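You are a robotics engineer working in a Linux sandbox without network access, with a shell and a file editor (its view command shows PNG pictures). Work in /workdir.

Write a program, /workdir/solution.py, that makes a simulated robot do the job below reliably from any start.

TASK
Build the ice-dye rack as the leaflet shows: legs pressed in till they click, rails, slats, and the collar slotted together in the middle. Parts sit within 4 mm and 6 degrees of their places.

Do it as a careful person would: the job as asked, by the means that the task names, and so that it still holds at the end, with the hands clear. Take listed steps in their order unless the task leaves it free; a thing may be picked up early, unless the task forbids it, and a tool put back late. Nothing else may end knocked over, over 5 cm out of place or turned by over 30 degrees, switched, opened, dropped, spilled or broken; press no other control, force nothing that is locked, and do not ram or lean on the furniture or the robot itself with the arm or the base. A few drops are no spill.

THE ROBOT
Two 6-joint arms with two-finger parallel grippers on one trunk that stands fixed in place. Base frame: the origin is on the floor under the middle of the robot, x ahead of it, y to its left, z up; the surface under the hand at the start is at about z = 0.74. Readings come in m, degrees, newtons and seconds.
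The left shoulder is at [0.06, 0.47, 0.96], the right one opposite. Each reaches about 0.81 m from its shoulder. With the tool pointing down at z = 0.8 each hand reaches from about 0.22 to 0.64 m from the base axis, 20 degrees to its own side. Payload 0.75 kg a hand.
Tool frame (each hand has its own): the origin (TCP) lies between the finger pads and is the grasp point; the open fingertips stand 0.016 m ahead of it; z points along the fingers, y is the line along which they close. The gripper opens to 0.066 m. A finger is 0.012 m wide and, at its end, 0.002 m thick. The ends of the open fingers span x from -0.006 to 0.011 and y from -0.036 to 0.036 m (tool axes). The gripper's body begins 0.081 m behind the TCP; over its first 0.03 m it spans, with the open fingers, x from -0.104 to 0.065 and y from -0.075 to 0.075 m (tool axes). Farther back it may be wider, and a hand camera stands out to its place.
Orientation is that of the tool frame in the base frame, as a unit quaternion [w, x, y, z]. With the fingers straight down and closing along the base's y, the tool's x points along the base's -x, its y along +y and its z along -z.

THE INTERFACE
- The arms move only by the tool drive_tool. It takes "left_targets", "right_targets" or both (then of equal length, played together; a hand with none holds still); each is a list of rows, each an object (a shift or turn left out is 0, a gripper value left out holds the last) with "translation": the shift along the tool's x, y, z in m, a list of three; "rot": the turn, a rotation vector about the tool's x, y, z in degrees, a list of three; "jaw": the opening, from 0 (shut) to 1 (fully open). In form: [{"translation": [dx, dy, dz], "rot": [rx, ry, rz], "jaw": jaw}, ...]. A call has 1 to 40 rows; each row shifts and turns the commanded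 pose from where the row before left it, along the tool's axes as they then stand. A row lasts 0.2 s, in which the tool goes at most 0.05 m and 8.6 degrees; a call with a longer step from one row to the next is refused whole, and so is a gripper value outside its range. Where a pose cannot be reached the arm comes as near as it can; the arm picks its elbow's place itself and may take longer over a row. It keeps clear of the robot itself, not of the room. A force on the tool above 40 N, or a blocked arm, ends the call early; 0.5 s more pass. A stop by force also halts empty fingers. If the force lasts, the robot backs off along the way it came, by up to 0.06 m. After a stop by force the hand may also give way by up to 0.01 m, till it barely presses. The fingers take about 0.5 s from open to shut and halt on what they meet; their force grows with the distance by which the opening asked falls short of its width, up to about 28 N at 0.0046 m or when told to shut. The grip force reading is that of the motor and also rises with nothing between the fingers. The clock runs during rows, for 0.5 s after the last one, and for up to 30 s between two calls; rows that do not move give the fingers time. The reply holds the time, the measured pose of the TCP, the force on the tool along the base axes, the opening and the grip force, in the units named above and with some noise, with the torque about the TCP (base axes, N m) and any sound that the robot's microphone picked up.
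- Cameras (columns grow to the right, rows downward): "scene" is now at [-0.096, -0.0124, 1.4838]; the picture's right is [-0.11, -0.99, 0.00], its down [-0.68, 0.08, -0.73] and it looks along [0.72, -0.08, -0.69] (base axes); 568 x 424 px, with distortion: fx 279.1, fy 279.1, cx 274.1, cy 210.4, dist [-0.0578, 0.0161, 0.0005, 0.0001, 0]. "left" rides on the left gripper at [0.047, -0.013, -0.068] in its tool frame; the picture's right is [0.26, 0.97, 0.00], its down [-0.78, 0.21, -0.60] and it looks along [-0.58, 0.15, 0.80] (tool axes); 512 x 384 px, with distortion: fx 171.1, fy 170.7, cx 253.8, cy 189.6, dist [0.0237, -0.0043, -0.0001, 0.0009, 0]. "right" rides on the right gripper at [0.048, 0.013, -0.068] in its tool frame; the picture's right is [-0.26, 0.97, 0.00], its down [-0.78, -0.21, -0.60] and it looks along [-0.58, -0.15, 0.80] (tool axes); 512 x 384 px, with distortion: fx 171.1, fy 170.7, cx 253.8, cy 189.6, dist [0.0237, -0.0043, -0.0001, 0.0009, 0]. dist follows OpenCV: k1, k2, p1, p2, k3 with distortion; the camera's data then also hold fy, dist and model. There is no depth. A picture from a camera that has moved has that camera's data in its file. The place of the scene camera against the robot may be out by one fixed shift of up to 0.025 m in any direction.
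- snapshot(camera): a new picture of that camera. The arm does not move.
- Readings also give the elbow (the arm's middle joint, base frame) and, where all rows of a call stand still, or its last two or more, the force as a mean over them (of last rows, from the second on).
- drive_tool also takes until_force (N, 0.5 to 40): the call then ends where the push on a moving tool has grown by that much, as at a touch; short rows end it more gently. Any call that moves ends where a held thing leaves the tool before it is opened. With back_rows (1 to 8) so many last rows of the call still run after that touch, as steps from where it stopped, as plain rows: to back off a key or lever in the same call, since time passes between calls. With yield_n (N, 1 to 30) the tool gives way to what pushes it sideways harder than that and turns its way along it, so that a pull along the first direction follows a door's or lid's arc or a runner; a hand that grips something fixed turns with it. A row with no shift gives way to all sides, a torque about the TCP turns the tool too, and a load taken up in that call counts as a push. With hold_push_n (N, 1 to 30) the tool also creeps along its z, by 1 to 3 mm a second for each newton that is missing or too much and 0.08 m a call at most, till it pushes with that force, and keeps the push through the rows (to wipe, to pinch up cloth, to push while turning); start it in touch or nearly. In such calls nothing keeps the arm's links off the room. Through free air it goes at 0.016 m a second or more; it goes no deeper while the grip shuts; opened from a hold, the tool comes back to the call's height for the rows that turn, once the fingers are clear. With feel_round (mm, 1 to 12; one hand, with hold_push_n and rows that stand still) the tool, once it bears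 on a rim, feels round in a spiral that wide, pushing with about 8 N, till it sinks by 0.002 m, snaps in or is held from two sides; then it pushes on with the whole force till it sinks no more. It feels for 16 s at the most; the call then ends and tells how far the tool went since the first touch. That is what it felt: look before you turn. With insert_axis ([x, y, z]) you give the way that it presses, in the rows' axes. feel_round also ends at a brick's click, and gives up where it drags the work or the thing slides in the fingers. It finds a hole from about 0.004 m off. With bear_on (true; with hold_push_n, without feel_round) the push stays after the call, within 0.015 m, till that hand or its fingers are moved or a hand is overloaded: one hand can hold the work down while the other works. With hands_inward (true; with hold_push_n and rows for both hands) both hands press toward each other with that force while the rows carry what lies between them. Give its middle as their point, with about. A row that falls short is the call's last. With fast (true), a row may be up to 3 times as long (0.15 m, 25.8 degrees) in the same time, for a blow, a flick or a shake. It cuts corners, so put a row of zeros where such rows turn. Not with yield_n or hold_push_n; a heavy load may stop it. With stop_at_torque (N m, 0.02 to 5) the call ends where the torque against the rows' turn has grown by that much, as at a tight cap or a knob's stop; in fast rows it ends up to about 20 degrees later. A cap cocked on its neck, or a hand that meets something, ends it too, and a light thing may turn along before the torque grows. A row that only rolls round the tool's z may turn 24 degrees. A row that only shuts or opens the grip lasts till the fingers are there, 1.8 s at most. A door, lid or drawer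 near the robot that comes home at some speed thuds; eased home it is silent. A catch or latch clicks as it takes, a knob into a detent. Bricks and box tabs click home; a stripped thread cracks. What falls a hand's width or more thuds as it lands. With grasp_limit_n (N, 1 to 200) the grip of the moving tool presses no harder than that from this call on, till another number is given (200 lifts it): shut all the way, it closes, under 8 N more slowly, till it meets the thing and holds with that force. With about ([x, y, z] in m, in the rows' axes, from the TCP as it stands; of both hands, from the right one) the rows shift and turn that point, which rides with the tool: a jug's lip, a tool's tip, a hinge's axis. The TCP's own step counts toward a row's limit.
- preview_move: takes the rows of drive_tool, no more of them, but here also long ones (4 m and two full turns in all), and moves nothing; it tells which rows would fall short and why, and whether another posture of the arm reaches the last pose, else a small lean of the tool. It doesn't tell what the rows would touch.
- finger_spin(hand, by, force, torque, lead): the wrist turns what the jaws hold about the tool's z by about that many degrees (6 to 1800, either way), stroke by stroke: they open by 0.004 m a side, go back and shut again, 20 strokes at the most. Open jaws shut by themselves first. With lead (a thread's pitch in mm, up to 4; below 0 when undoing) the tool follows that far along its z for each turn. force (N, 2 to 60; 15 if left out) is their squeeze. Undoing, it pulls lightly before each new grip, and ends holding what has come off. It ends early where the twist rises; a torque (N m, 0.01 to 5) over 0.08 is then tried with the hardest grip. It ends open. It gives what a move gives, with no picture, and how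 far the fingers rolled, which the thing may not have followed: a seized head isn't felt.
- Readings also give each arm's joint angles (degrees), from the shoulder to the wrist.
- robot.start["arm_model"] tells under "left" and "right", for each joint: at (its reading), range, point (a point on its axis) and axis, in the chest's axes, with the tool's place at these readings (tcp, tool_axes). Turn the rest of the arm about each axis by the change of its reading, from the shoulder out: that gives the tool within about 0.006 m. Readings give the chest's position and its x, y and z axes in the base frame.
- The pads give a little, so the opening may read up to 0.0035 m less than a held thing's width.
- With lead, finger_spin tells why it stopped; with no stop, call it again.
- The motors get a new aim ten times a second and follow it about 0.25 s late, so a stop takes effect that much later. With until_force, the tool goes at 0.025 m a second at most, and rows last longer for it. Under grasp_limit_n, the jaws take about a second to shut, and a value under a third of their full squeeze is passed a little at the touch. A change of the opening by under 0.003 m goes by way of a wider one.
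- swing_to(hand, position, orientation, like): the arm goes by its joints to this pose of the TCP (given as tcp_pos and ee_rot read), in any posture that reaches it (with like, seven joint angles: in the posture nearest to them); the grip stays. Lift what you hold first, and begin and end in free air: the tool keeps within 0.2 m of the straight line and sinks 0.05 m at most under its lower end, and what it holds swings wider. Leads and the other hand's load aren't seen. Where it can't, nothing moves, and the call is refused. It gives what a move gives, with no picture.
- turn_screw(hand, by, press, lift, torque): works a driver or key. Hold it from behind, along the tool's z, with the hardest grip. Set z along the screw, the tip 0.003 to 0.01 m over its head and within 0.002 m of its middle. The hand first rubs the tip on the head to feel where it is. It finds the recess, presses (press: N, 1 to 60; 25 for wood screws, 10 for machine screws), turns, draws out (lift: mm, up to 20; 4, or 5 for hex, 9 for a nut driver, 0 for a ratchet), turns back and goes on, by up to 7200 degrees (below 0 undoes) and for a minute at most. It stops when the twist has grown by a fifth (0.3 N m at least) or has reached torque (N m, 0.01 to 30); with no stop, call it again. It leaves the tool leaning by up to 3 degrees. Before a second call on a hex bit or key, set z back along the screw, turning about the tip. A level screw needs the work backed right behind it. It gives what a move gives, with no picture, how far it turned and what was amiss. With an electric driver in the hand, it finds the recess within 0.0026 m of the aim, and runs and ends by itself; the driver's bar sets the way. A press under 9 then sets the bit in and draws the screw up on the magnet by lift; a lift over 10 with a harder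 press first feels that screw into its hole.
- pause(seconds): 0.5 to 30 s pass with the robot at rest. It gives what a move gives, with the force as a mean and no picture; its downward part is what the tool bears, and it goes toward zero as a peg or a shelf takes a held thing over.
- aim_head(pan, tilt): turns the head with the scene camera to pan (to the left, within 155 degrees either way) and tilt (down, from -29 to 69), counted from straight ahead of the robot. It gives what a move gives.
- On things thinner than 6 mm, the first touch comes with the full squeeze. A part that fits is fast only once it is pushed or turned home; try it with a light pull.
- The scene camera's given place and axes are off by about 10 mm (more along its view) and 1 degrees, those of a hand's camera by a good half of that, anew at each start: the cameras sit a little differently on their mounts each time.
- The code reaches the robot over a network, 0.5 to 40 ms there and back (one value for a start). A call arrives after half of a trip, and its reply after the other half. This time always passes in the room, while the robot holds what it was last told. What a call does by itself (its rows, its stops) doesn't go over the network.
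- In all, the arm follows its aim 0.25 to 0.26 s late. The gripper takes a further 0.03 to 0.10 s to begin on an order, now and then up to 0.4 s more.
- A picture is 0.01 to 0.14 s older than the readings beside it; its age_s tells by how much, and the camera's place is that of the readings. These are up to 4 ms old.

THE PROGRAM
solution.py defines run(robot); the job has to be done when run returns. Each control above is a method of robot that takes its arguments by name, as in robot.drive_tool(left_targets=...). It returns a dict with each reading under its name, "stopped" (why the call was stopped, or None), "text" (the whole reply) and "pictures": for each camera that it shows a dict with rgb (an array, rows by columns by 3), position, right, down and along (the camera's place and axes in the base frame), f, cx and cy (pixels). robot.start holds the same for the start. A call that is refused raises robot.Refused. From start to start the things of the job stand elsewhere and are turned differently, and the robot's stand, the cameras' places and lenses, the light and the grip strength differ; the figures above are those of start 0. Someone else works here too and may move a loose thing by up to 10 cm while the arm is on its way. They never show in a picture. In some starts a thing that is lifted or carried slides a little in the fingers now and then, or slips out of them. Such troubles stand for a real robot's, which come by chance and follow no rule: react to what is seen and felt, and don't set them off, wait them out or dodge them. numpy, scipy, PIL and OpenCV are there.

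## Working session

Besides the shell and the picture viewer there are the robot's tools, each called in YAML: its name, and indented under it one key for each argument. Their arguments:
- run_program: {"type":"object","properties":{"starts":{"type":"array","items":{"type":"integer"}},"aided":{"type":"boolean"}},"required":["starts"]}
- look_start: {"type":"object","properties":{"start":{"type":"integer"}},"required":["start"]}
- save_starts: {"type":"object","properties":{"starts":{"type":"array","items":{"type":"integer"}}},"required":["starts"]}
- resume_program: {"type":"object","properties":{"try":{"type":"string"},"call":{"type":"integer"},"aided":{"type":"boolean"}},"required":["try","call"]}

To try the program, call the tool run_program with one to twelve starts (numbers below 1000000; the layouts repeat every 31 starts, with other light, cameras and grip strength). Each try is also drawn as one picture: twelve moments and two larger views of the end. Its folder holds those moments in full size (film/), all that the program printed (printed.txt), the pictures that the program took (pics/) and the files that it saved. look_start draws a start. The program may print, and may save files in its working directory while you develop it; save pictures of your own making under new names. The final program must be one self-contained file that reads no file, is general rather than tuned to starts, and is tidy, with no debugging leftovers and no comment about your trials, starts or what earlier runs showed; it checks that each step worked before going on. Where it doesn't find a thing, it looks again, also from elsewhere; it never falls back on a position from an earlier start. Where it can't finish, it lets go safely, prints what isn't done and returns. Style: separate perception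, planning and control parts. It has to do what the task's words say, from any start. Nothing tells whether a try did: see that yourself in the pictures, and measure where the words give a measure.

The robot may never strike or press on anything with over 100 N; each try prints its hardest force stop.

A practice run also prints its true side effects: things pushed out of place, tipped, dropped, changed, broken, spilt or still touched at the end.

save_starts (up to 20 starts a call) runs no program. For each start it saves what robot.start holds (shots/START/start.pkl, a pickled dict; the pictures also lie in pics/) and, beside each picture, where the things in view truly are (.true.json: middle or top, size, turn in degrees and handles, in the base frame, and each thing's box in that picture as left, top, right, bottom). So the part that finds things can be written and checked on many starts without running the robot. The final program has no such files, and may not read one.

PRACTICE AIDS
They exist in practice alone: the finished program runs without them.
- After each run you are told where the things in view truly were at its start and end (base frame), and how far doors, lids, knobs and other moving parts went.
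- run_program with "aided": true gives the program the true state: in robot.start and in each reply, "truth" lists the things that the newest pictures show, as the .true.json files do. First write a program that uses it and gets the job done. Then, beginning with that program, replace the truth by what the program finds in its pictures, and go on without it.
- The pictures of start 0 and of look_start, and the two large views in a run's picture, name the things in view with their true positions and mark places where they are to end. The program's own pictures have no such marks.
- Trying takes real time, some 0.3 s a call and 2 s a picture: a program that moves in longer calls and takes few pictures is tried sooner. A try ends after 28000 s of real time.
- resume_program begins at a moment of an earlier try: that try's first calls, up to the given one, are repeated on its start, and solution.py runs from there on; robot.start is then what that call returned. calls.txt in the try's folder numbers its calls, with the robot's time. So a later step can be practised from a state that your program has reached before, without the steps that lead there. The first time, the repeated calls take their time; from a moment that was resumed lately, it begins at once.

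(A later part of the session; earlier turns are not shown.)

```bash
cd /workdir; cat src/d_view.py src/e_belief.py
```

```text
# ======================================================================================
# Perception, part 1: one picture
# ======================================================================================
GAMMA = 2.2


def ramp(value, low, high):
    return np.clip((value - low) / (high - low), 0, 1)


def sample(image, uv):
    """Bilinear look-up of an image at pixel positions of any leading shape."""
    flat = np.asarray(uv, np.float32).reshape(-1, 2)
    rows = -(-max(len(flat), 1) // 1024)
    grid = np.zeros((rows * 1024, 2), np.float32)
    grid[:len(flat)] = flat
    values = cv2.remap(image, grid.reshape(rows, 1024, 2), None, cv2.INTER_LINEAR, borderMode=cv2.BORDER_REPLICATE)
    return values.reshape((-1,) + image.shape[2:])[:len(flat)].reshape(np.shape(uv)[:-1] + image.shape[2:])


class Picture:
    """A camera picture with its lens, and maps of how well each pixel matches the parts' colours."""

    def __init__(self, data):
        self.rgb = np.asarray(data['rgb'], np.float32)
        self.height, self.width = self.rgb.shape[:2]
        self.focal = np.array([data['f'], data.get('fy', data['f'])])
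        self.centre = np.array([data['cx'], data['cy']])
        self.dist = np.array(data.get('dist', np.zeros(5)), float)
        self.given = camera_pose(data)
        self.smooth = cv2.GaussianBlur(self.rgb, (0, 0), 0.6)
        self.light = cv2.GaussianBlur((self.rgb / 255) ** GAMMA, (0, 0), 0.6)
        self.maps, self.slopes = self._colour_maps(), {}

    def _colour_maps(self):
        logs = np.log(self.smooth + 10)
        coarse = logs[::4, ::4].reshape(-1, 3)
        tint = coarse - coarse[:, 1:2]
        plain = (coarse[:, 1] > math.log(70)) & (coarse.max(1) < math.log(255)) & (np.abs(tint).max(1) < 0.6)
        plain &= (tint[:, 0] > -0.1) & (tint[:, 2] < 0.1)
        if plain.sum() > 200:
            warmth = tint[:, 0] - tint[:, 2]
            logs = logs - np.median(tint[plain & (warmth <= np.percentile(warmth[plain], 45))], 0).astype(np.float32)
        r, g, b = np.moveaxis(logs, 2, 0)
        self.level = np.ascontiguousarray((r + g + b) / 3)
        tinted = np.maximum(np.maximum(r, g), b) - np.minimum(np.minimum(r, g), b)
        self.neutral = ramp(tinted, 0.42, 0.2)
        return {'green': ramp(g - np.maximum(r, b), 0.08, 0.3) * ramp(b - r, 0.42, 0.25),
                'blue': ramp(b - np.maximum(r, g), 0.1, 0.4),
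                'orange': ramp(r - g, 0.2, 0.45) * ramp(r - b, 0.4, 0.7),
                'grey': ramp(tinted, 0.24, 0.1)}

    def project(self, points):
        """Pixels of points given in the camera's frame."""
        xy = points[..., :2] / np.maximum(points[..., 2:], 1e-3)
        x, y = xy[..., 0], xy[..., 1]
        r2 = np.minimum(x * x + y * y, 4.0)
        k1, k2, p1, p2, k3 = self.dist
        radial = 1 + r2 * (k1 + r2 * (k2 + r2 * k3))
        bent = np.stack([x * radial + 2 * p1 * x * y + p2 * (r2 + 2 * x * x),
                         y * radial + 2 * p2 * x * y + p1 * (r2 + 2 * y * y)], -1)
        return bent * self.focal + self.centre

    def rays(self, uv):
        """Directions in the camera's frame, with z = 1, through pixels."""
        points = np.concatenate([(uv - self.centre) / self.focal, np.ones(np.shape(uv)[:-1] + (1,))], -1)
        for _ in range(5):
            points[..., :2] += (uv - self.project(points)) / self.focal
        return points

    def inside(self, uv, margin=4):
        return ((uv[..., 0] > margin) & (uv[..., 0] < self.width - 1 - margin)
                & (uv[..., 1] > margin) & (uv[..., 1] < self.height - 1 - margin))

    def paint(self, mask, points):
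        """Fills the outline of a convex solid whose corners are given in the camera's frame."""
        ahead = points[:, 2] > 0.005
        if ahead.any():
            front, back = points[ahead][:, None], points[~ahead][None]
            cuts = front + (back - front) * (front[..., 2:] - 0.005) / (front[..., 2:] - back[..., 2:])
            uv = self.project(np.vstack([points[ahead], cuts.reshape(-1, 3)]))
            cv2.fillConvexPoly(mask, cv2.convexHull(np.round(uv.clip(-8000, 8000) * 4).astype(np.int32)), 1, cv2.LINE_8, 2)

    def slope(self, colour, blur):
        """A saturated gradient field that points into things of that colour (or toward the brighter side)."""
        key = (colour if colour in self.maps else 'level', blur)
        if key not in self.slopes:
            soft = cv2.GaussianBlur(self.maps.get(colour, self.level), (0, 0), blur)
            field = np.dstack([cv2.Sobel(soft, cv2.CV_32F, *order, scale=1 / 8) for order in ((1, 0), (0, 1))])
            knee = (0.12 if colour in self.maps else 0.07) / math.hypot(blur, 0.9)
            self.slopes[key] = field / (np.linalg.norm(field, axis=2, keepdims=True) + np.float32(knee))
        return self.slopes[key]


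class Edges:
    """The edge samples of one shape as a picture should show them."""

    def __init__(self, picture, shape, T, blockers=(), cover=None, spacing=1.5):
        """T is the shape's pose in the camera's frame; blockers are (shape, pose) pairs; cover masks the fingers."""
        self.picture, self.shape = picture, shape
        eye = inv(T)[:3, 3]
        table = shape.outline(eye)
        points = apply(T, table[:, :3])
        uv = picture.project(points)
        step = picture.project(points + table[:, 3:6] @ T[:3, :3].T) - uv
        length = np.linalg.norm(step, axis=1)
        normal = unit(step)[:, ::-1] * (1, -1)

        def across(vectors):
            return ((picture.project(points + 0.1 * vectors @ T[:3, :3].T) - uv) * normal).sum(1) * 10

        normal *= np.where(across(table[:, 6:9] * MM) > 0, -1, 1)[:, None]
        rim, near, far = table[:, 9] > 0, np.abs(across(table[:, 11:14])), np.abs(across(table[:, 14:17]))
        keep = (points[:, 2] > 0.02) & (rim | (np.minimum(near, far) > 2.5))
        ticks = np.floor(np.cumsum(np.where(keep, np.minimum(length, spacing), 0)) / spacing + 0.5)
        keep &= np.diff(ticks, prepend=0) > 0
        keep[keep] = ~shape.hides(eye, table[keep, :3])
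        self.possible = int((keep & rim).sum())
        keep &= picture.inside(uv)
        if cover is not None:
            keep[keep] = ~cover[uv[keep, 1].astype(int), uv[keep, 0].astype(int)]
        for other, placed in blockers:
            if keep.any():
                back = inv(placed)
                keep[keep] = ~other.hides(back[:3, 3], apply(back, points[keep]))
        self.local, self.uv, self.normal, self.rim = table[keep, :3], uv[keep], normal[keep], rim[keep]
        self.weight = table[keep, 10] * np.maximum(length[keep], spacing) / 1.5
        self.count = len(self.uv)

    def subset(self, rows):
        part = copy.copy(self)
        for name in ('local', 'uv', 'normal', 'rim', 'weight'):
            setattr(part, name, getattr(self, name)[rows])
        part.count = len(part.uv)
        return part

    def search(self, reach):
        """For each sample, the offset along its normal to the best edge within reach pixels, and its quality."""
        picture, colour = self.picture, self.shape.colour
        steps = np.arange(-2 * reach - 5, 2 * reach + 6) * 0.5
        line = self.uv[:, None] + self.normal[:, None] * steps[:, None]
        side = self.normal[:, None, ::-1] * (0.8, -0.8)
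        profile = (sample(picture.smooth, line - side) + sample(picture.smooth, line + side)) / 2
        change = profile[:, 2:] - profile[:, :-2]
        strength = np.linalg.norm(change, axis=2)[:, 3:-3]
        left, here, right = strength[:, :-2], strength[:, 1:-1], strength[:, 2:]
        noise = 2.0 + 0.02 * profile[:, 5:-5].mean(2)
        quality = here ** 2 / (here ** 2 + noise ** 2 * 2) * (here >= left) * (here > right)
        rim = self.rim[:, None]
        if colour in picture.maps:
            member = sample(picture.maps[colour], line)
            a, b = np.maximum(member[:, 1:-9], member[:, :-10]), member[:, 10:]
            quality *= np.where(rim, a * (1 - 0.7 * b), 0.6 * a * b)
        elif colour == 'dark':
            contrast = np.log((profile[:, :-10].mean(2) + 10) / (profile[:, 10:].mean(2) + 10))
            quality *= np.where(rim, ramp(contrast, -0.05, -0.4), 0.3 * ramp(np.abs(contrast), 0.5, 0.3))
        else:
            quality *= (change.sum(2)[:, 4:-4] < 0) * sample(picture.neutral, line)[:, 3:-7]
        offsets = steps[5:-5]
        best = (quality * np.exp(-0.5 * (offsets / (0.8 * reach)) ** 2)).argmax(1)
        rows = np.arange(self.count)
        return self.pinpoint(offsets[best]), quality[rows, best]

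    def pinpoint(self, offsets):
        """Refines edge offsets in linear light, where blur doesn't favour the brighter side."""
        steps = np.arange(-5, 6) * 0.5
        line = self.uv[:, None] + self.normal[:, None] * (offsets[:, None] + steps)[..., None]
        side = self.normal[:, None, ::-1] * (0.8, -0.8)
        profile = sample(self.picture.light, line - side) + sample(self.picture.light, line + side)
        change = profile[:, 2:] - profile[:, :-2]
        rise = (change * unit(change[:, 3:6].sum(1))[:, None]).sum(2)
        peak = rise[:, 2:-2].argmax(1) + 2
        rows = np.arange(self.count)
        l, c, r = rise[rows, peak - 2], rise[rows, peak], rise[rows, peak + 2]
        return offsets + steps[peak + 1] + (0.5 * (l - r) / np.minimum(l - 2 * c + r, -1e-6)).clip(-0.5, 0.5)

    def gradient(self, points):
        """How each sample's offset along its normal changes with its position in the camera's frame."""
        pull = self.normal * self.picture.focal / points[:, 2:]
        return np.c_[pull, -(pull * points[:, :2]).sum(1) / points[:, 2]]

    def agreement(self, uv, blur):
        """Per sample, how well the picture shows its edge at the pixels uv (any number of trials)."""
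        along = -(sample(self.picture.slope(self.shape.colour, blur), uv) * self.normal.astype(np.float32)).sum(-1)
        return np.where(self.rim, -along if self.shape.colour == 'dark' else along, 0) * self.picture.inside(uv, 1)


def square_root(covariance):
    values, vectors = np.linalg.eigh(covariance)
    return vectors * np.sqrt(values.clip(0, None))


def image_motion(picture, camera, points, pivot):
    """Pixel motion (N, 2, 6) of points (camera frame) per nudge about pivot, given in the camera's parent frame."""
    depth = points[:, 2]
    rows = np.zeros((len(points), 2, 3))
    rows[:, 0, 0], rows[:, 1, 1] = picture.focal[0] / depth, picture.focal[1] / depth
    rows[:, :, 2] = -picture.focal * points[:, :2] / depth[:, None] ** 2
    rows = rows @ camera[:3, :3].T
    return np.concatenate([rows, cross((apply(camera, points) - pivot)[:, None], rows)], 2)


def best_overlay(edge_sets, motions, root, rng, trials=1500):
    """The likeliest displacement (a draw from root @ normal) that lays the silhouettes onto the picture's edges."""
    total = sum(e.rim.sum() for e in edge_sets)
    picks = [np.flatnonzero(e.rim)[::max(1, round(min(total / 260, e.rim.sum() / 25)))] for e in edge_sets]
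    modes = [m[p] @ root for m, p in zip(motions, picks)]
    stacked = np.concatenate(modes).reshape(-1, root.shape[1])
    if len(stacked) < 16:
        return np.zeros(len(root))
    _, size, basis = np.linalg.svd(stacked / math.sqrt(len(stacked) / 2), full_matrices=False)
    if size[0] < 0.8:
        return np.zeros(len(root))
    modes = [(m @ basis.T).astype(np.float32) for m in modes]
    parts = [e.subset(p) for e, p in zip(edge_sets, picks)]
    worth = sum(e.weight.clip(0, 1).sum() for e in parts)
    draws = rng.normal(size=(int(trials * min(1, size[0] * size[1] / 30 + 0.15)), len(size))) * 1.3
    draws[:, 3:] *= 0.3
    draws[0] = 0
    for blur, spread in ((3.0, 2.0), (2.0, 1.2), (1.2, 0.6), (1.0, 0.3), (0.8, 0)):
        score = -0.004 * (draws ** 2).sum(1)
        for e, m in zip(parts, modes):
            uv = e.uv.astype(np.float32) + (draws.astype(np.float32) @ m.reshape(-1, len(size)).T).reshape(len(draws), -1, 2)
            score += e.agreement(uv, blur) @ e.weight.clip(0, 1) / worth
        best = draws[np.argsort(-score)[:int(4 + 10 * spread)]]
        noise = rng.normal(size=(300 // len(best), len(best), len(size))) * np.minimum(spread / (size + 1e-9), 0.6)
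        noise[0] = 0
        draws = (best + noise).reshape(-1, len(size))
    return root @ basis.T @ best[0]


# ======================================================================================
# Perception, part 2: one Kalman filter over the cameras, the arms and the parts
# ======================================================================================
class Part:
    """A thing on the table. Its pose is kept relative to its parent: None (the room), a hand, or the pan.

    A lost part didn't show where it was expected; it stays an obstacle there until it is found or forgotten.
    """

    def __init__(self, kind, rows):
        self.kind, self.shape, self.rows = kind, SHAPES[kind], rows
        self.parent = self.local = None
        self.lost = True
        self.sightings = 0
        self.seat = None


class Belief:
    """The estimated errors of the scene camera and both arms, the parts' poses, and their joint covariance."""

    def __init__(self, start):
        self.arms = {hand: Arm(start, hand) for hand in HANDS}
        self.rows = {'scene': slice(0, 6), 'left': slice(6, 36), 'right': slice(36, 66)}
        self.errors = np.zeros(66)
        kinds = [kind for kind, count in COUNTS.items() for _ in range(count + SPARES.get(kind, 0))]
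        self.parts = [Part(kind, slice(66 + 6 * i, 72 + 6 * i)) for i, kind in enumerate(kinds)]
        self.board, self.pan = self.parts[:2]
        doubt = np.r_[np.full(3, 15 * MM), np.full(3, 1.0 * DEG), Arm.DOUBT, Arm.DOUBT, np.zeros(6 * len(kinds))]
        self.P = np.diag(doubt ** 2)
        self.q, self.gap, self.seen_at = {}, {}, {}
        self.read(start)

    def read(self, reading):
        for hand in HANDS:
            self.q[hand] = self.arms[hand].inverse(read_pose(reading, hand))
            self.gap[hand] = max(0.0, reading[hand + '_finger_gap'])
        self._cache = {}

    def error(self, hand):
        return self.errors[self.rows[hand]]

    def pose(self, thing):
        return self.locate(thing)[0]

    def locate(self, thing):
        """The pose of a hand or a part, and the Jacobian from the filter's state to its nudge."""
        if thing not in self._cache:
            T, J = np.eye(4), np.zeros((6, len(self.P)))
            if thing in HANDS:
                T, J[:, self.rows[thing]] = self.arms[thing].true_pose(self.q[thing], self.error(thing))
            elif thing is not None:
                T, J = self._child(thing.parent, thing.local, thing.rows)
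            self._cache[thing] = T, J
        return self._cache[thing]

    def _child(self, parent, local, rows):
        base, J = self.locate(parent)
        T = base @ local
        J = lever(T[:3, 3] - base[:3, 3]) @ J
        J[:, rows] += both(base[:3, :3])
        return T, J

    def camera(self, name, given):
        if name == 'scene':
            return self._child(None, nudged(given, self.errors[self.rows[name]]), self.rows[name])
        end = self.rows[name].stop
        return self._child(name, nudged(self.arms[name].mount, self.error(name)[Arm.MOUNT]), slice(end - 6, end))

    def relative(self, located, origin):
        """The pose of one located thing and the Jacobian of its nudge as seen from another."""
        (T, J), (base, J_base) = located, origin
        return T, J - lever(T[:3, 3] - base[:3, 3]) @ J_base

    def doubt(self, thing, origin):
        """The covariance of thing's pose relative to origin, in the room's axes."""
        J = self.relative(self.locate(thing), self.locate(origin))[1]
        return J @ self.P @ J.T

    def loosen(self, part, covariance):
        """Adds doubt, given in the room's axes, to a part's pose."""
        turn = both(self.pose(part.parent)[:3, :3])
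        self.P[part.rows, part.rows] += turn.T @ covariance @ turn

    def wander(self, part):
        """How far a part may have been jogged, or have slid in the fingers."""
        T = self.pose(part)
        if part.parent in HANDS:
            tool = self.pose(part.parent)
            arm = lever(T[:3, 3] - tool[:3, 3])
            return arm @ spread(np.array([5, 0.5, 5]), np.array([1.5, 7, 1.5]), tool[:3, :3]) @ arm.T
        if part is self.pan:
            return spread(np.array([8, 8, 0.1]), np.array([0.02, 0.02, 3]))
        if part.kind == 'leg':
            return spread(6, np.array([5, 5, 0.1]), T[:3, :3])
        return spread(np.array([8, 5, 4]), 4, T[:3, :3])

    def age(self, hand):
        """The arm's local error is only as well known as the posture is near that of the last picture."""
        keep = math.exp(-norm(self.q[hand] - self.seen_at.get(hand, self.q[hand])) / (30 * DEG))
        self.seen_at[hand] = self.q[hand]
        rows = np.arange(len(self.P))[self.rows[hand]][Arm.SLACK]
        self.errors[rows] *= keep
        self.P[rows] *= keep
        self.P[:, rows] *= keep
        self.P[rows, rows] += (1 - keep ** 2 + 0.04) * Arm.DOUBT[Arm.SLACK] ** 2
        self._cache = {}

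    def put(self, part, T, covariance, parent=None):
        """Starts a part afresh at a pose in its parent's frame."""
        part.parent, part.local = parent, T
        self.P[part.rows] = self.P[:, part.rows] = 0
        self.P[part.rows, part.rows] = covariance
        self._cache = {}

    def forget(self, part):
        self.put(part, None, np.zeros((6, 6)))
        part.lost, part.seat = True, None

    def attach(self, part, parent):
        """From now on the part rides with parent."""
        origin = self.locate(parent)
        T, J = self.relative(self.locate(part), origin)
        F = np.eye(len(self.P))
        F[part.rows] = both(origin[0][:3, :3]).T @ J
        self.P = F @ self.P @ F.T
        part.parent, part.local = parent, inv(origin[0]) @ T
        self._cache = {}

    def shift(self, part, T):
        """Moves a part's estimate to T and leaves its covariance."""
        part.local = inv(self.pose(part.parent)) @ T
        self._cache = {}

    def fuse(self, predict, measured, information, pull=np.zeros(6)):
        """Iterated update by a measured pose. predict() gives the expected pose and its Jacobian."""
        total = np.zeros(len(self.P))
        for _ in range(3):
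            expected, H = predict()
            cross_covariance = self.P @ H.T
            gain = cross_covariance @ np.linalg.inv(np.eye(6) + information @ H @ cross_covariance)
            step = gain @ (information @ (difference(measured, expected) + H @ total) + pull) - total
            total += step
            self._correct(step)
            if np.abs(step).max() < 0.003:
                break
        self.P -= gain @ information @ cross_covariance.T
        self.P = (self.P + self.P.T) / 2

    def _correct(self, step):
        self.errors += step[:len(self.errors)]
        for part in self.parts:
            if part.local is not None:
                part.local = nudged(part.local, step[part.rows])
        self._cache = {}

    def pin(self, thing, origin, T, information):
        """Fuses the knowledge that thing lies at T in origin's frame; information is in origin's axes."""
        def predict():
            base = self.locate(origin)
            placed, J = self.relative(self.locate(thing), base)
            return inv(base[0]) @ placed, both(base[0][:3, :3]).T @ J

        self.fuse(predict, T, information)

    def of_kind(self, kind):
        return [part for part in self.parts if part.kind == kind]

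    def loose(self, kind=None):
        """The parts that lie about, neither seated nor held."""
        return [part for part in self.parts[2:] if kind in (None, part.kind)
                and not part.lost and part.seat is None and part.parent not in HANDS]

    def things(self):
        """The pan and every part that may be in the way of a hand."""
        return [part for part in self.parts[1:] if part.local is not None and part.parent not in HANDS]

    def held(self):
        return next((part for part in self.parts if part.parent in HANDS), None)

    def can_vanish(self, part):
        """Whether a poor match may mean that the part has gone: not so with what is held, clicked in or built upon."""
        if part is self.pan:
            return not any(rail.seat and not rail.lost for rail in self.of_kind('rail'))
        return part is not self.board and part.parent not in HANDS and not (part.kind == 'leg' and part.seat)

    def missing(self):
        """The kinds of which not all parts are known."""
        return [kind for kind, count in COUNTS.items() if sum(not part.lost for part in self.of_kind(kind)) < count]
```

```bash
cd /workdir; cat src/f_sight.py
```

```text
# ======================================================================================
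# Perception, part 3: matching the models to a picture, and finding parts afresh
# ======================================================================================
QUARTER_X, QUARTER_Y = rot(EX * math.pi / 2), rot(EY * math.pi / 2)
RESTING = {
    'leg': [np.eye(3), QUARTER_Y, QUARTER_Y.T],
    'slat': [np.eye(3)],
    'rail': [np.eye(3), QUARTER_X, QUARTER_X.T, QUARTER_X @ QUARTER_X],
    'long wall': [np.eye(3), QUARTER_X, QUARTER_X.T, QUARTER_X @ QUARTER_X],
    'short wall': [np.eye(3), QUARTER_X, QUARTER_X.T, QUARTER_X @ QUARTER_X],
    'pan': [np.eye(3)],
    'board': [np.eye(3)]}
PASS_MARK = {'green': 0.6, 'blue': 0.62, 'orange': 0.62, 'white': 0.55, 'dark': 0.58, 'plain': 0.5, 'grey': 0.4}
FIND_MARK = {'green': (0.7, 0.5), 'blue': (0.7, 0.5), 'orange': (0.68, 0.5), 'white': (0.88, 0.88), 'dark': (0.7, 0.65),
             'plain': (0.58, 0.4), 'grey': (0.45, 0.3)}


class Match:
    """A shape fitted to a picture's edges, starting from the pose T with covariance S."""

    def __init__(self, view, shape, T, S, blockers=(), covered=True):
        self.view, self.shape, self.covered = view, shape, covered
        self.blockers = view.in_front(shape, T, blockers)
        self.pose, self.score, self.good, self.passable = T, 0.0, False, False
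        edges = self._edges(T)
        self.seen, self.size = edges.rim.sum() / max(edges.possible, 1), edges.weight.clip(0, 1)[edges.rim].sum()
        if self.size < 12:
            return
        root, total = square_root(S), np.zeros(6)
        motion = image_motion(view.picture, view.camera, apply(view.inward @ T, edges.local), T[:3, 3])
        blur = math.sqrt(np.mean((np.einsum('ni,nij->nj', edges.normal, motion) @ root) ** 2) * 6)
        if blur > 1.6:
            total = best_overlay([edges], [motion], root, view.rng)
            edges = None
        for reach in (4, 3, 2, 2):
            self.pose = nudged(T, total)
            edges = edges or self._edges(self.pose)
            if edges.count < 10:
                return
            step, moved = self._refine(edges, reach if blur > 0.8 else 2, root, total)
            total, self.edges, edges = total + step, edges, None
            if moved < 0.35:
                break
        self.pose = nudged(T, total)
        self.surprise = norm(np.linalg.lstsq(root, total, rcond=1e-4)[0])
        self.good = self.score > PASS_MARK[shape.colour] and self.balance > 0.3
        self.passable = self.good or (self.score > 0.75 * PASS_MARK[shape.colour] and self.balance > 0.2 and self.surprise < 3.5)

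    def _edges(self, T):
        return Edges(self.view.picture, self.shape, self.view.inward @ T, self.blockers,
                     self.view.cover if self.covered else None)

    def _refine(self, edges, reach, root, total):
        """Robust least squares for a nudge and a swelling of the outline; returns the nudge and its size in pixels."""
        offsets, quality = edges.search(reach)
        arms = edges.local @ self.pose[:3, :3].T
        pull = edges.gradient(apply(self.view.inward @ self.pose, edges.local)) @ self.view.camera[:3, :3].T
        J = np.c_[pull, cross(arms, pull), edges.rim]
        prior = np.zeros((7, 7))
        prior[:6, :6], prior[6, 6] = root @ root.T, 0.2 ** 2
        start, step = np.r_[total, 0], np.zeros(7)
        trust = edges.weight * quality / 0.5 ** 2 / max(1.0, edges.weight.sum() / 150)
        for width in (reach * 0.8, reach * 0.5, 0.8, 0.6):
            weight = trust / (1 + ((offsets - J @ step) / width) ** 2) ** 2
            information = J.T @ (J * weight[:, None])
            step = np.linalg.solve(np.eye(7) + prior @ information, prior @ (J.T @ (weight * offsets)) - start)
        rest = offsets - J @ step
        gradient = J.T @ (weight * rest) + information[:, 6] * step[6]
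        share = information[:6, 6] / (information[6, 6] + 1 / prior[6, 6])
        self.information = information[:6, :6] - np.outer(share, information[6, :6])
        self.pull = gradient[:6] - share * gradient[6]
        hits = (np.abs(rest) < 0.9) * ramp(quality, 0.1, 0.35)
        worth = edges.weight.clip(0, 1) * np.where(edges.rim, 1, 0.3)
        self.score = float(hits @ worth / (worth.sum() + 3))
        ways = edges.normal[edges.rim] * np.sqrt(worth[edges.rim])[:, None]
        met, every = ways.T @ (ways * hits[edges.rim, None]) + 2 * np.eye(2), ways.T @ ways + 2 * np.eye(2)
        self.balance = float(np.linalg.eigvals(np.linalg.solve(every, met)).real.min())
        return step[:6], float(np.abs(J[:, :6] @ step[:6]).max())


class View:
    """One picture, taken by the camera called name, at work on the belief."""

    def __init__(self, belief, name, data):
        self.belief, self.name, self.picture = belief, name, Picture(data)
        self.rng = np.random.default_rng(int(self.picture.rgb[::40, ::40].sum()))
        self.matches = {}
        self._aim()
        if name in HANDS:
            belief.age(name)
            self._fit_fingers()
        self._mask_robot()

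    def _located(self):
        return self.belief.camera(self.name, self.picture.given)

    def _aim(self):
        self.camera = self._located()[0]
        self.inward = inv(self.camera)

    def _expect(self, thing):
        T, J = self.belief.relative(self.belief.locate(thing), self._located())
        return T, J @ self.belief.P @ J.T

    def _fuse(self, thing, T, information, pull, floor):
        """Takes in a measured pose of thing; floor is the covariance that no picture gets below."""
        turn = both(self.camera[:3, :3]).T
        soften = np.linalg.inv(np.eye(6) + information @ floor)

        def predict():
            camera = self._located()
            placed, J = self.belief.relative(self.belief.locate(thing), camera)
            return inv(camera[0]) @ placed, both(camera[0][:3, :3]).T @ J

        self.belief.fuse(predict, self.inward @ T, turn @ soften @ information @ turn.T, turn @ soften @ pull)
        self._aim()

    def _accept(self, thing, match):
        reach = norm(match.pose[:3, 3] - self.camera[:3, 3])
        floor = spread(2.0, 0.3) if match.shape.colour == 'grey' else spread(0.12 + 0.8 * reach, 0.1)
        self._fuse(thing, match.pose, match.information, match.pull, floor)

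    def _fit_fingers(self):
        """The open fingers' outline tells how the camera sits on the hand."""
        self._aim()
        T, S = self._expect(self.name)
        if self.belief.gap[self.name] > 0.025 and np.trace(S[:3, :3]) > (0.25 * MM) ** 2:
            for _ in range(3):
                match = Match(self, make_fingers(round(self.belief.gap[self.name] / MM, 1)), T, S, covered=False)
                if match.good and match.score > 0.7:
                    return self._accept(self.name, match)

    def _mask_robot(self):
        """cover masks what the robot may hide; busy adds the other hand's fingers, which hide things only behind them."""
        belief, picture = self.belief, self.picture
        cover, busy = np.zeros((2, picture.height, picture.width), np.uint8)
        cube = np.array(list(itertools.product((-1, 1), repeat=3)))
        self.hands = []
        for hand in HANDS:
            tool, gap = belief.pose(hand), round(belief.gap[hand] / MM)
            if hand == self.name:
                for hull in make_fingers(gap).hulls:
                    picture.paint(cover, apply(self.inward @ tool, hull))
                continue
            self.hands.append((make_gripper(gap), tool))
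            blur = min(0.02, 1.5 * math.sqrt(np.trace(self._expect(hand)[1][:3, :3]) / 3))
            for hull in make_gripper(gap).hulls:
                picture.paint(busy, apply(self.inward, (apply(tool, hull)[:, None] + cube * blur).reshape(-1, 3)))
            joints = belief.arms[hand].chain(belief.q[hand] + belief.error(hand)[Arm.OFFSETS])[2]
            for a, b in ((joints[1] - EZ * 0.12, joints[1]), joints[1:3], joints[2:4]):
                picture.paint(cover, apply(self.inward, np.vstack([a + cube * (0.035 + blur), b + cube * (0.035 + blur)])))
        self.cover = cv2.dilate(cover, np.ones((7, 7), np.uint8)) > 0
        self.busy = self.cover | (busy > 0)

    def in_front(self, shape, T, others):
        """Those of the others, in the camera's frame, that may hide a part of the shape at T."""
        eye, near = self.camera[:3, 3], []
        reach = norm(T[:3, 3] - eye)
        for other, placed in others:
            along = np.clip((placed[:3, 3] - eye) @ (T[:3, 3] - eye) / reach ** 2, 0, 1)
            if norm(eye + along * (T[:3, 3] - eye) - placed[:3, 3]) < other.radius + shape.radius:
                near.append((other, self.inward @ placed))
        return near

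    def _blockers(self, part):
        belief = self.belief
        return self.hands + [(p.shape, belief.pose(p)) for p in belief.parts
                             if p is not part and p is not belief.board and not p.lost]

    def _near(self, part):
        point = apply(self.inward, self.belief.pose(part)[:3, 3])
        return self.name == 'scene' or (norm(point) < 0.32 + part.shape.radius and point[2] > -part.shape.radius)

    def align(self):
        """While a hand's camera is still far off, lays all known parts onto the picture together."""
        belief = self.belief
        parts = [p for p in belief.parts[1:] if not p.lost and p.parent not in HANDS and self._near(p)]
        for _ in range(2):
            T, S = self._expect(belief.pan)
            sets = [(Edges(self.picture, p.shape, self.inward @ belief.pose(p), cover=self.busy), belief.pose(p)) for p in parts]
            sets = [(edges, placed) for edges, placed in sets if edges.rim.sum() > 12]
            if not sets:
                return
            motions = [image_motion(self.picture, self.camera, apply(self.inward @ placed, edges.local), T[:3, 3])
                       for edges, placed in sets]
            if np.median((np.concatenate(motions) @ square_root(S)).std(2)) * math.sqrt(6) < 4:
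                return
            found = nudged(T, best_overlay([edges for edges, _ in sets], motions, square_root(S), self.rng, 5000))
            self._fuse(belief.pan, found, np.linalg.inv(0.12 * S + spread(1, 0.3)), np.zeros(6), np.zeros((6, 6)))

    def track(self, parts):
        """Refits known parts. One that should show but doesn't is looked for close by, and else counts as lost."""
        belief = self.belief
        for part in parts:
            if part.local is None or not self._near(part):
                continue
            T, S = self._expect(part)
            match = Match(self, part.shape, T, S, self._blockers(part))
            if match.size < 12:
                continue
            fixed = part is belief.board
            if not fixed and (not match.good or match.surprise > 5.5):
                moved = belief.wander(part)
                wider = Match(self, part.shape, T, S + moved, self._blockers(part))
                if wider.good and wider.score > match.score + 0.12 * match.passable:
                    belief.loosen(part, moved)
                    match = wider
            self.matches[part] = match
            loose = part.parent is None and part.seat is None and len(RESTING[part.kind]) > 1
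            if loose and self.name != 'scene' and match.seen > 0.6 and match.score < 0.82:
                other = self._other_posture(part, match)
                if other:
                    self._adopt(part, other)
                    continue
            close = self.name != 'scene' and norm(T[:3, 3] - self.camera[:3, 3]) < 0.2 + part.shape.radius
            if match.good or (match.passable and close and not part.lost):
                self._accept(part, match)
                part.lost = False
                part.sightings += int(match.seen > 0.4)
            elif match.seen > 0.45 and belief.can_vanish(part) and (close or match.score < 0.3):
                part.lost = True

    def detect(self, kind):
        """Looks for the lost parts of a kind anywhere in the picture."""
        belief, tried = self.belief, []
        while any(part.lost for part in belief.of_kind(kind)):
            best, (evidence, free) = None, self._evidence(kind)
            for centre, yaw in self._seeds(kind, evidence, free, tried):
                tried.append(centre)
                matches = [self._try(kind, T) for T in self._postures(kind, centre, yaw)]
                best = max((m for m in matches if self._credible(m, evidence * free) and self._on_table(kind, m.pose[:3, 3])),
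                           key=lambda m: m.rank, default=None)
                if best:
                    break
            if best is None:
                return
            lost = [part for part in belief.of_kind(kind) if part.lost]
            self._adopt(min(lost, key=lambda p: 0.15 if p.local is None else norm(belief.pose(p)[:3, 3] - best.pose[:3, 3])), best)

    def _adopt(self, part, match):
        """Starts a part afresh from a find; only its resting height and level count as known beforehand."""
        if part is self.belief.pan and part.local is not None and match.pose[:3, 0] @ part.local[:3, 0] < 0:
            match.start, match.pose = (T @ flat_pose(0, 0, 0, math.pi) for T in (match.start, match.pose))
        upright_leg = part.kind == 'leg' and match.start[2, 2] > 0.9
        self.belief.put(part, match.start, match.doubt + spread(np.array([150, 150, 0]), EZ * 20 * (not upright_leg)))
        self._accept(part, match)
        part.lost, part.sightings, part.seat, self.matches[part] = False, 1, None, match

    def _other_posture(self, part, tracked):
        """A fresh fit of the part, resting on any side, if that is clearly better than the tracked fit."""
        T = self.belief.pose(part)
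        long_axis = T[:3, 0] if part.kind != 'leg' else T[:3, 2] if abs(T[2, 2]) < 0.7 else T[:3, 3] - self.camera[:3, 3]
        postures = self._postures(part.kind, T[:3, 3], math.atan2(long_axis[1], long_axis[0]))
        matches = [self._try(part.kind, other, part) for other in postures]
        best = max((m for m in matches if m.good and m.seen > 0.6), key=lambda m: m.rank, default=None)
        if best and best.score > FIND_MARK[part.shape.colour][0] and best.rank > self._rank(tracked) + 0.04:
            return best

    def _rank(self, match):
        """A fit's score, with favour for upright postures that grows as the picture gets coarser."""
        coarse = norm(match.pose[:3, 3] - self.camera[:3, 3]) / self.picture.focal[0] / MM
        return match.score + (0.02 + 0.04 * coarse) * (match.pose[2, 2] > 0.9) + 0.1 * math.log(min(match.size + 1, 60))

    def _try(self, kind, T, part=None):
        heading = rot(EZ * yaw_of(T))
        if kind in ('board', 'pan'):
            doubt = spread(np.array([10, 10, 0.3]), np.array([0.03, 0.03, 2.5]))
        elif kind == 'leg' and T[2, 2] > 0.9:
            doubt = spread(np.array([7, 7, 5]), np.array([0.7, 0.7, 0.1]))
        elif kind == 'leg':
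            doubt = spread(np.array([4, 7, 8]), np.array([12, 5, 0.1]), T[:3, :3])
        else:
            doubt = spread(np.array([10, 7, 5]), np.array([4, 2.5, 4]), heading)
        J = lever(T[:3, 3] - self.camera[:3, 3]) @ self._located()[1]
        match = Match(self, SHAPES[kind], T, doubt + J @ self.belief.P @ J.T, self._blockers(part))
        match.start, match.doubt, match.rank = T, doubt, self._rank(match)
        return match

    def _credible(self, match, evidence):
        """Whether a new find is clear, has the right colour inside, and leaves room for what is known already."""
        score, balance = FIND_MARK[match.shape.colour]
        if not match.good or match.seen < 0.6 or match.score < score or match.balance < balance:
            return False
        edges = match.edges
        inside = sample(evidence, (edges.uv - 1.4 * edges.normal)[edges.rim])
        return (match.shape.colour == 'plain' or inside.mean() > 0.55) and all(
            distance(match.shape, match.pose, p.shape, self.belief.pose(p)) > -3.5 * MM
            for p in self.belief.parts if not p.lost and p.shape is match.shape)

    def _on_table(self, kind, points):
        """Whether points lie where a part of that kind can be: on the table, and not behind the leaflet."""
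        if self.belief.board.lost:
            return np.ones(np.shape(points)[:-1], bool)
        x, y, _ = np.moveaxis(apply(inv(self.belief.pose(self.belief.board)), points), -1, 0)
        if kind == 'pan':
            return (np.abs(x) < 0.12) & (np.abs(y) < 0.3)
        return (x > -0.205) & (x < np.where(np.abs(y) < 0.21, 0.205, 0.3)) & (y > -0.58) & (y < 0.53)

    def _postures(self, kind, centre, yaw):
        """The ways in which a part may rest where the line of sight through centre meets its support."""
        eye, belief = self.camera[:3, 3], self.belief
        supports = [BOARD_TOP if kind in ('board', 'pan') else BOARD_TOP - 2 * MM]
        for part in belief.parts:
            if part.seat is not None and not part.lost and part.kind in ('rail', 'slat', 'long wall'):
                top = belief.pose(part)[2, 3] + part.shape.half[2]
                spot = eye + (centre - eye) * (top + 0.01 - eye[2]) / (centre[2] - eye[2])
                if norm(spot[:2] - belief.pose(belief.pan)[:2, 3]) < 0.15 and min(abs(top - z) for z in supports) > 0.01:
                    supports.append(top)
        for support, R in itertools.product(supports, RESTING[kind]):
            height = support + np.abs(R[2]) @ SHAPES[kind].half * (kind != 'board')
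            yield pose(eye + (centre - eye) * (height - eye[2]) / (centre[2] - eye[2]), rot(EZ * yaw) @ R)

    def _evidence(self, kind):
        """For each pixel, how much it looks like a part of that kind, and whether it is still unaccounted for."""
        picture, belief, colour = self.picture, self.belief, SHAPES[kind].colour
        taken = self.busy.astype(np.uint8)
        size = 2 * round(picture.focal[0] * 0.016 / max(0.06, self.camera[2, 3] - BOARD_TOP)) + 3
        if colour in picture.maps:
            evidence = picture.maps[colour]
        elif colour == 'plain':
            board = np.zeros_like(taken)
            if not belief.board.lost:
                picture.paint(board, apply(self.inward @ belief.pose(belief.board), belief.board.shape.hulls[0]))
            ground = picture.level[(board > 0) & (picture.neutral > 0.5)]
            evidence = ramp(picture.level - (np.median(ground) if len(ground) else 9), 0.02, 0.2) * picture.neutral
        elif colour == 'dark':
            hat = cv2.morphologyEx(picture.level, cv2.MORPH_BLACKHAT, np.ones((size, size), np.uint8))
            evidence = ramp(hat, 0.25, 0.6) * ramp(np.median(picture.level[~self.busy]) - picture.level, 0.55, 0.9)
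            evidence *= 1 - np.maximum(picture.maps['blue'], picture.maps['green'])
        else:
            hat = cv2.morphologyEx(picture.level, cv2.MORPH_TOPHAT, np.ones((size, size), np.uint8))
            ground = cv2.medianBlur((picture.level * 45).clip(0, 255).astype(np.uint8), min(4 * size + 1, 99)) / 45
            evidence = ramp(np.minimum(hat, picture.level - ground), 0.04, 0.18) * picture.neutral
        for part in belief.parts:
            if not part.lost and (part.kind == kind or (part.kind, kind) == ('pan', 'slat')):
                for hull in part.shape.hulls[:-1] if part is belief.pan else part.shape.hulls:
                    picture.paint(taken, apply(self.inward @ belief.pose(part), hull))
        return evidence.astype(np.float32), cv2.dilate(taken, np.ones((3, 3), np.uint8)) == 0

    def _seeds(self, kind, evidence, free, tried):
        """Places and headings at which a view from above shows a bar of the part's size, best first."""
        large = kind in ('board', 'pan')
        cell, level = (0.005 if large else 0.003), (BOARD_TOP if kind == 'board' else BOARD_TOP + 0.013)
        xs, ys = np.arange(0.15, 0.85, cell), np.arange(-0.75, 0.75, cell)
        grid = np.stack(np.broadcast_arrays(xs[None], ys[:, None], level), -1)
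        points = apply(self.inward, grid)
        uv = self.picture.project(points)
        valid = self.picture.inside(uv) & (points[..., 2] > 0.03) & (sample(free.astype(np.float32), uv) > 0.5)
        if self.name != 'scene':
            valid &= np.linalg.norm(points, axis=2) < (0.6 if large else 0.42)
        top, valid = sample(evidence, uv) * valid, valid.astype(np.float32)
        best, heading = np.zeros(top.shape, np.float32), np.zeros(top.shape)
        for yaw in np.arange(-12, 13, 3) * DEG if kind == 'board' else np.arange(0, 180, 15 if kind == 'leg' else 5) * DEG:
            inner, outer = bar_kernels(kind, round(yaw, 4), cell)
            means = [cv2.filter2D(top, -1, k, borderType=cv2.BORDER_CONSTANT) for k in (inner, outer)]
            if large:
                shown = [cv2.filter2D(valid, -1, k, borderType=cv2.BORDER_CONSTANT) for k in (inner, outer)]
                response = (means[0] / (shown[0] + 1e-3) - means[1] / (shown[1] + 1e-3)) * shown[0] * (np.minimum(*shown) > 0.4)
            else:
                response = means[0] - 0.7 * means[1]
            heading[response > best] = yaw
            best = np.maximum(best, response)
        best *= self._on_table(kind, grid)
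        for centre in tried:
            best[np.linalg.norm(grid - centre, axis=2) < 0.012] = 0
        for _ in range(7):
            index = np.unravel_index(best.argmax(), best.shape)
            if best[index] < (0.03 if large else 0.16):
                return
            yield grid[index], heading[index]
            offset = (grid - grid[index]) @ rot(EZ * heading[index])
            best[(np.abs(offset[..., 0]) < 0.6 * SHAPES[kind].half.max()) & (np.abs(offset[..., 1]) < 0.016)] = 0


@functools.lru_cache(maxsize=None)
def bar_kernels(kind, yaw, cell):
    """Averaging kernels for the inside of a part seen from above and for a band around it."""
    length, width, band = {'board': (170, 410, 20), 'pan': (135, 100, 15), 'leg': (26, 8, 10), 'slat': (90, 6, 10)}.get(
        kind, (SHAPES[kind].half[0] / MM, 12, 0))
    steps = np.arange(-1.0, 1.001, 1 / math.ceil(math.hypot(length + 20, width + 20) * MM / cell))
    x, y = np.meshgrid(*[steps * (len(steps) // 2) * cell / MM] * 2)
    along, across = np.abs(x * math.cos(yaw) + y * math.sin(yaw)), np.abs(y * math.cos(yaw) - x * math.sin(yaw))
    outside = np.maximum(along - length, across - width)
    inner = ramp(outside, 1.5, -1.5) * (outside > -max(20, 2 * band))
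    outer = (outside > 3) & (along < length + max(band, 12) + 3) & (across < width + band + 3 * (band > 0))
    return [(k / k.sum()).astype(np.float32) for k in (inner, outer)]


class Eyes:
    """Takes pictures and works them into the belief."""

    def __init__(self, robot, belief):
        self.robot, self.belief = robot, belief

    def shoot(self, camera):
        return self.robot.snapshot(camera=camera)['pictures'][camera]

    def study(self, camera, data, parts, search=()):
        view = View(self.belief, camera, data)
        if camera in HANDS:
            view.align()
        view.track(parts)
        for kind in search:
            view.detect(kind)
        return view

    def sweep(self, camera, search=()):
        """Refits all that is known, and looks for parts of the kinds named."""
        return self.study(camera, self.shoot(camera), self.belief.parts, search)

    def look(self, hand, *first):
        """A close look: the parts named, then the pan and the nearest others."""
        belief, here = self.belief, self.belief.pose(hand)[:3, 3]
        others = [p for p in belief.things() if not p.lost and p not in first and p is not belief.pan]
        others.sort(key=lambda p: p.shape.clearance(apply(inv(belief.pose(p)), [here]))[0])
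        return self.study(hand, self.shoot(hand), list(first) + [belief.pan] * (belief.pan not in first) + others[:5])
```

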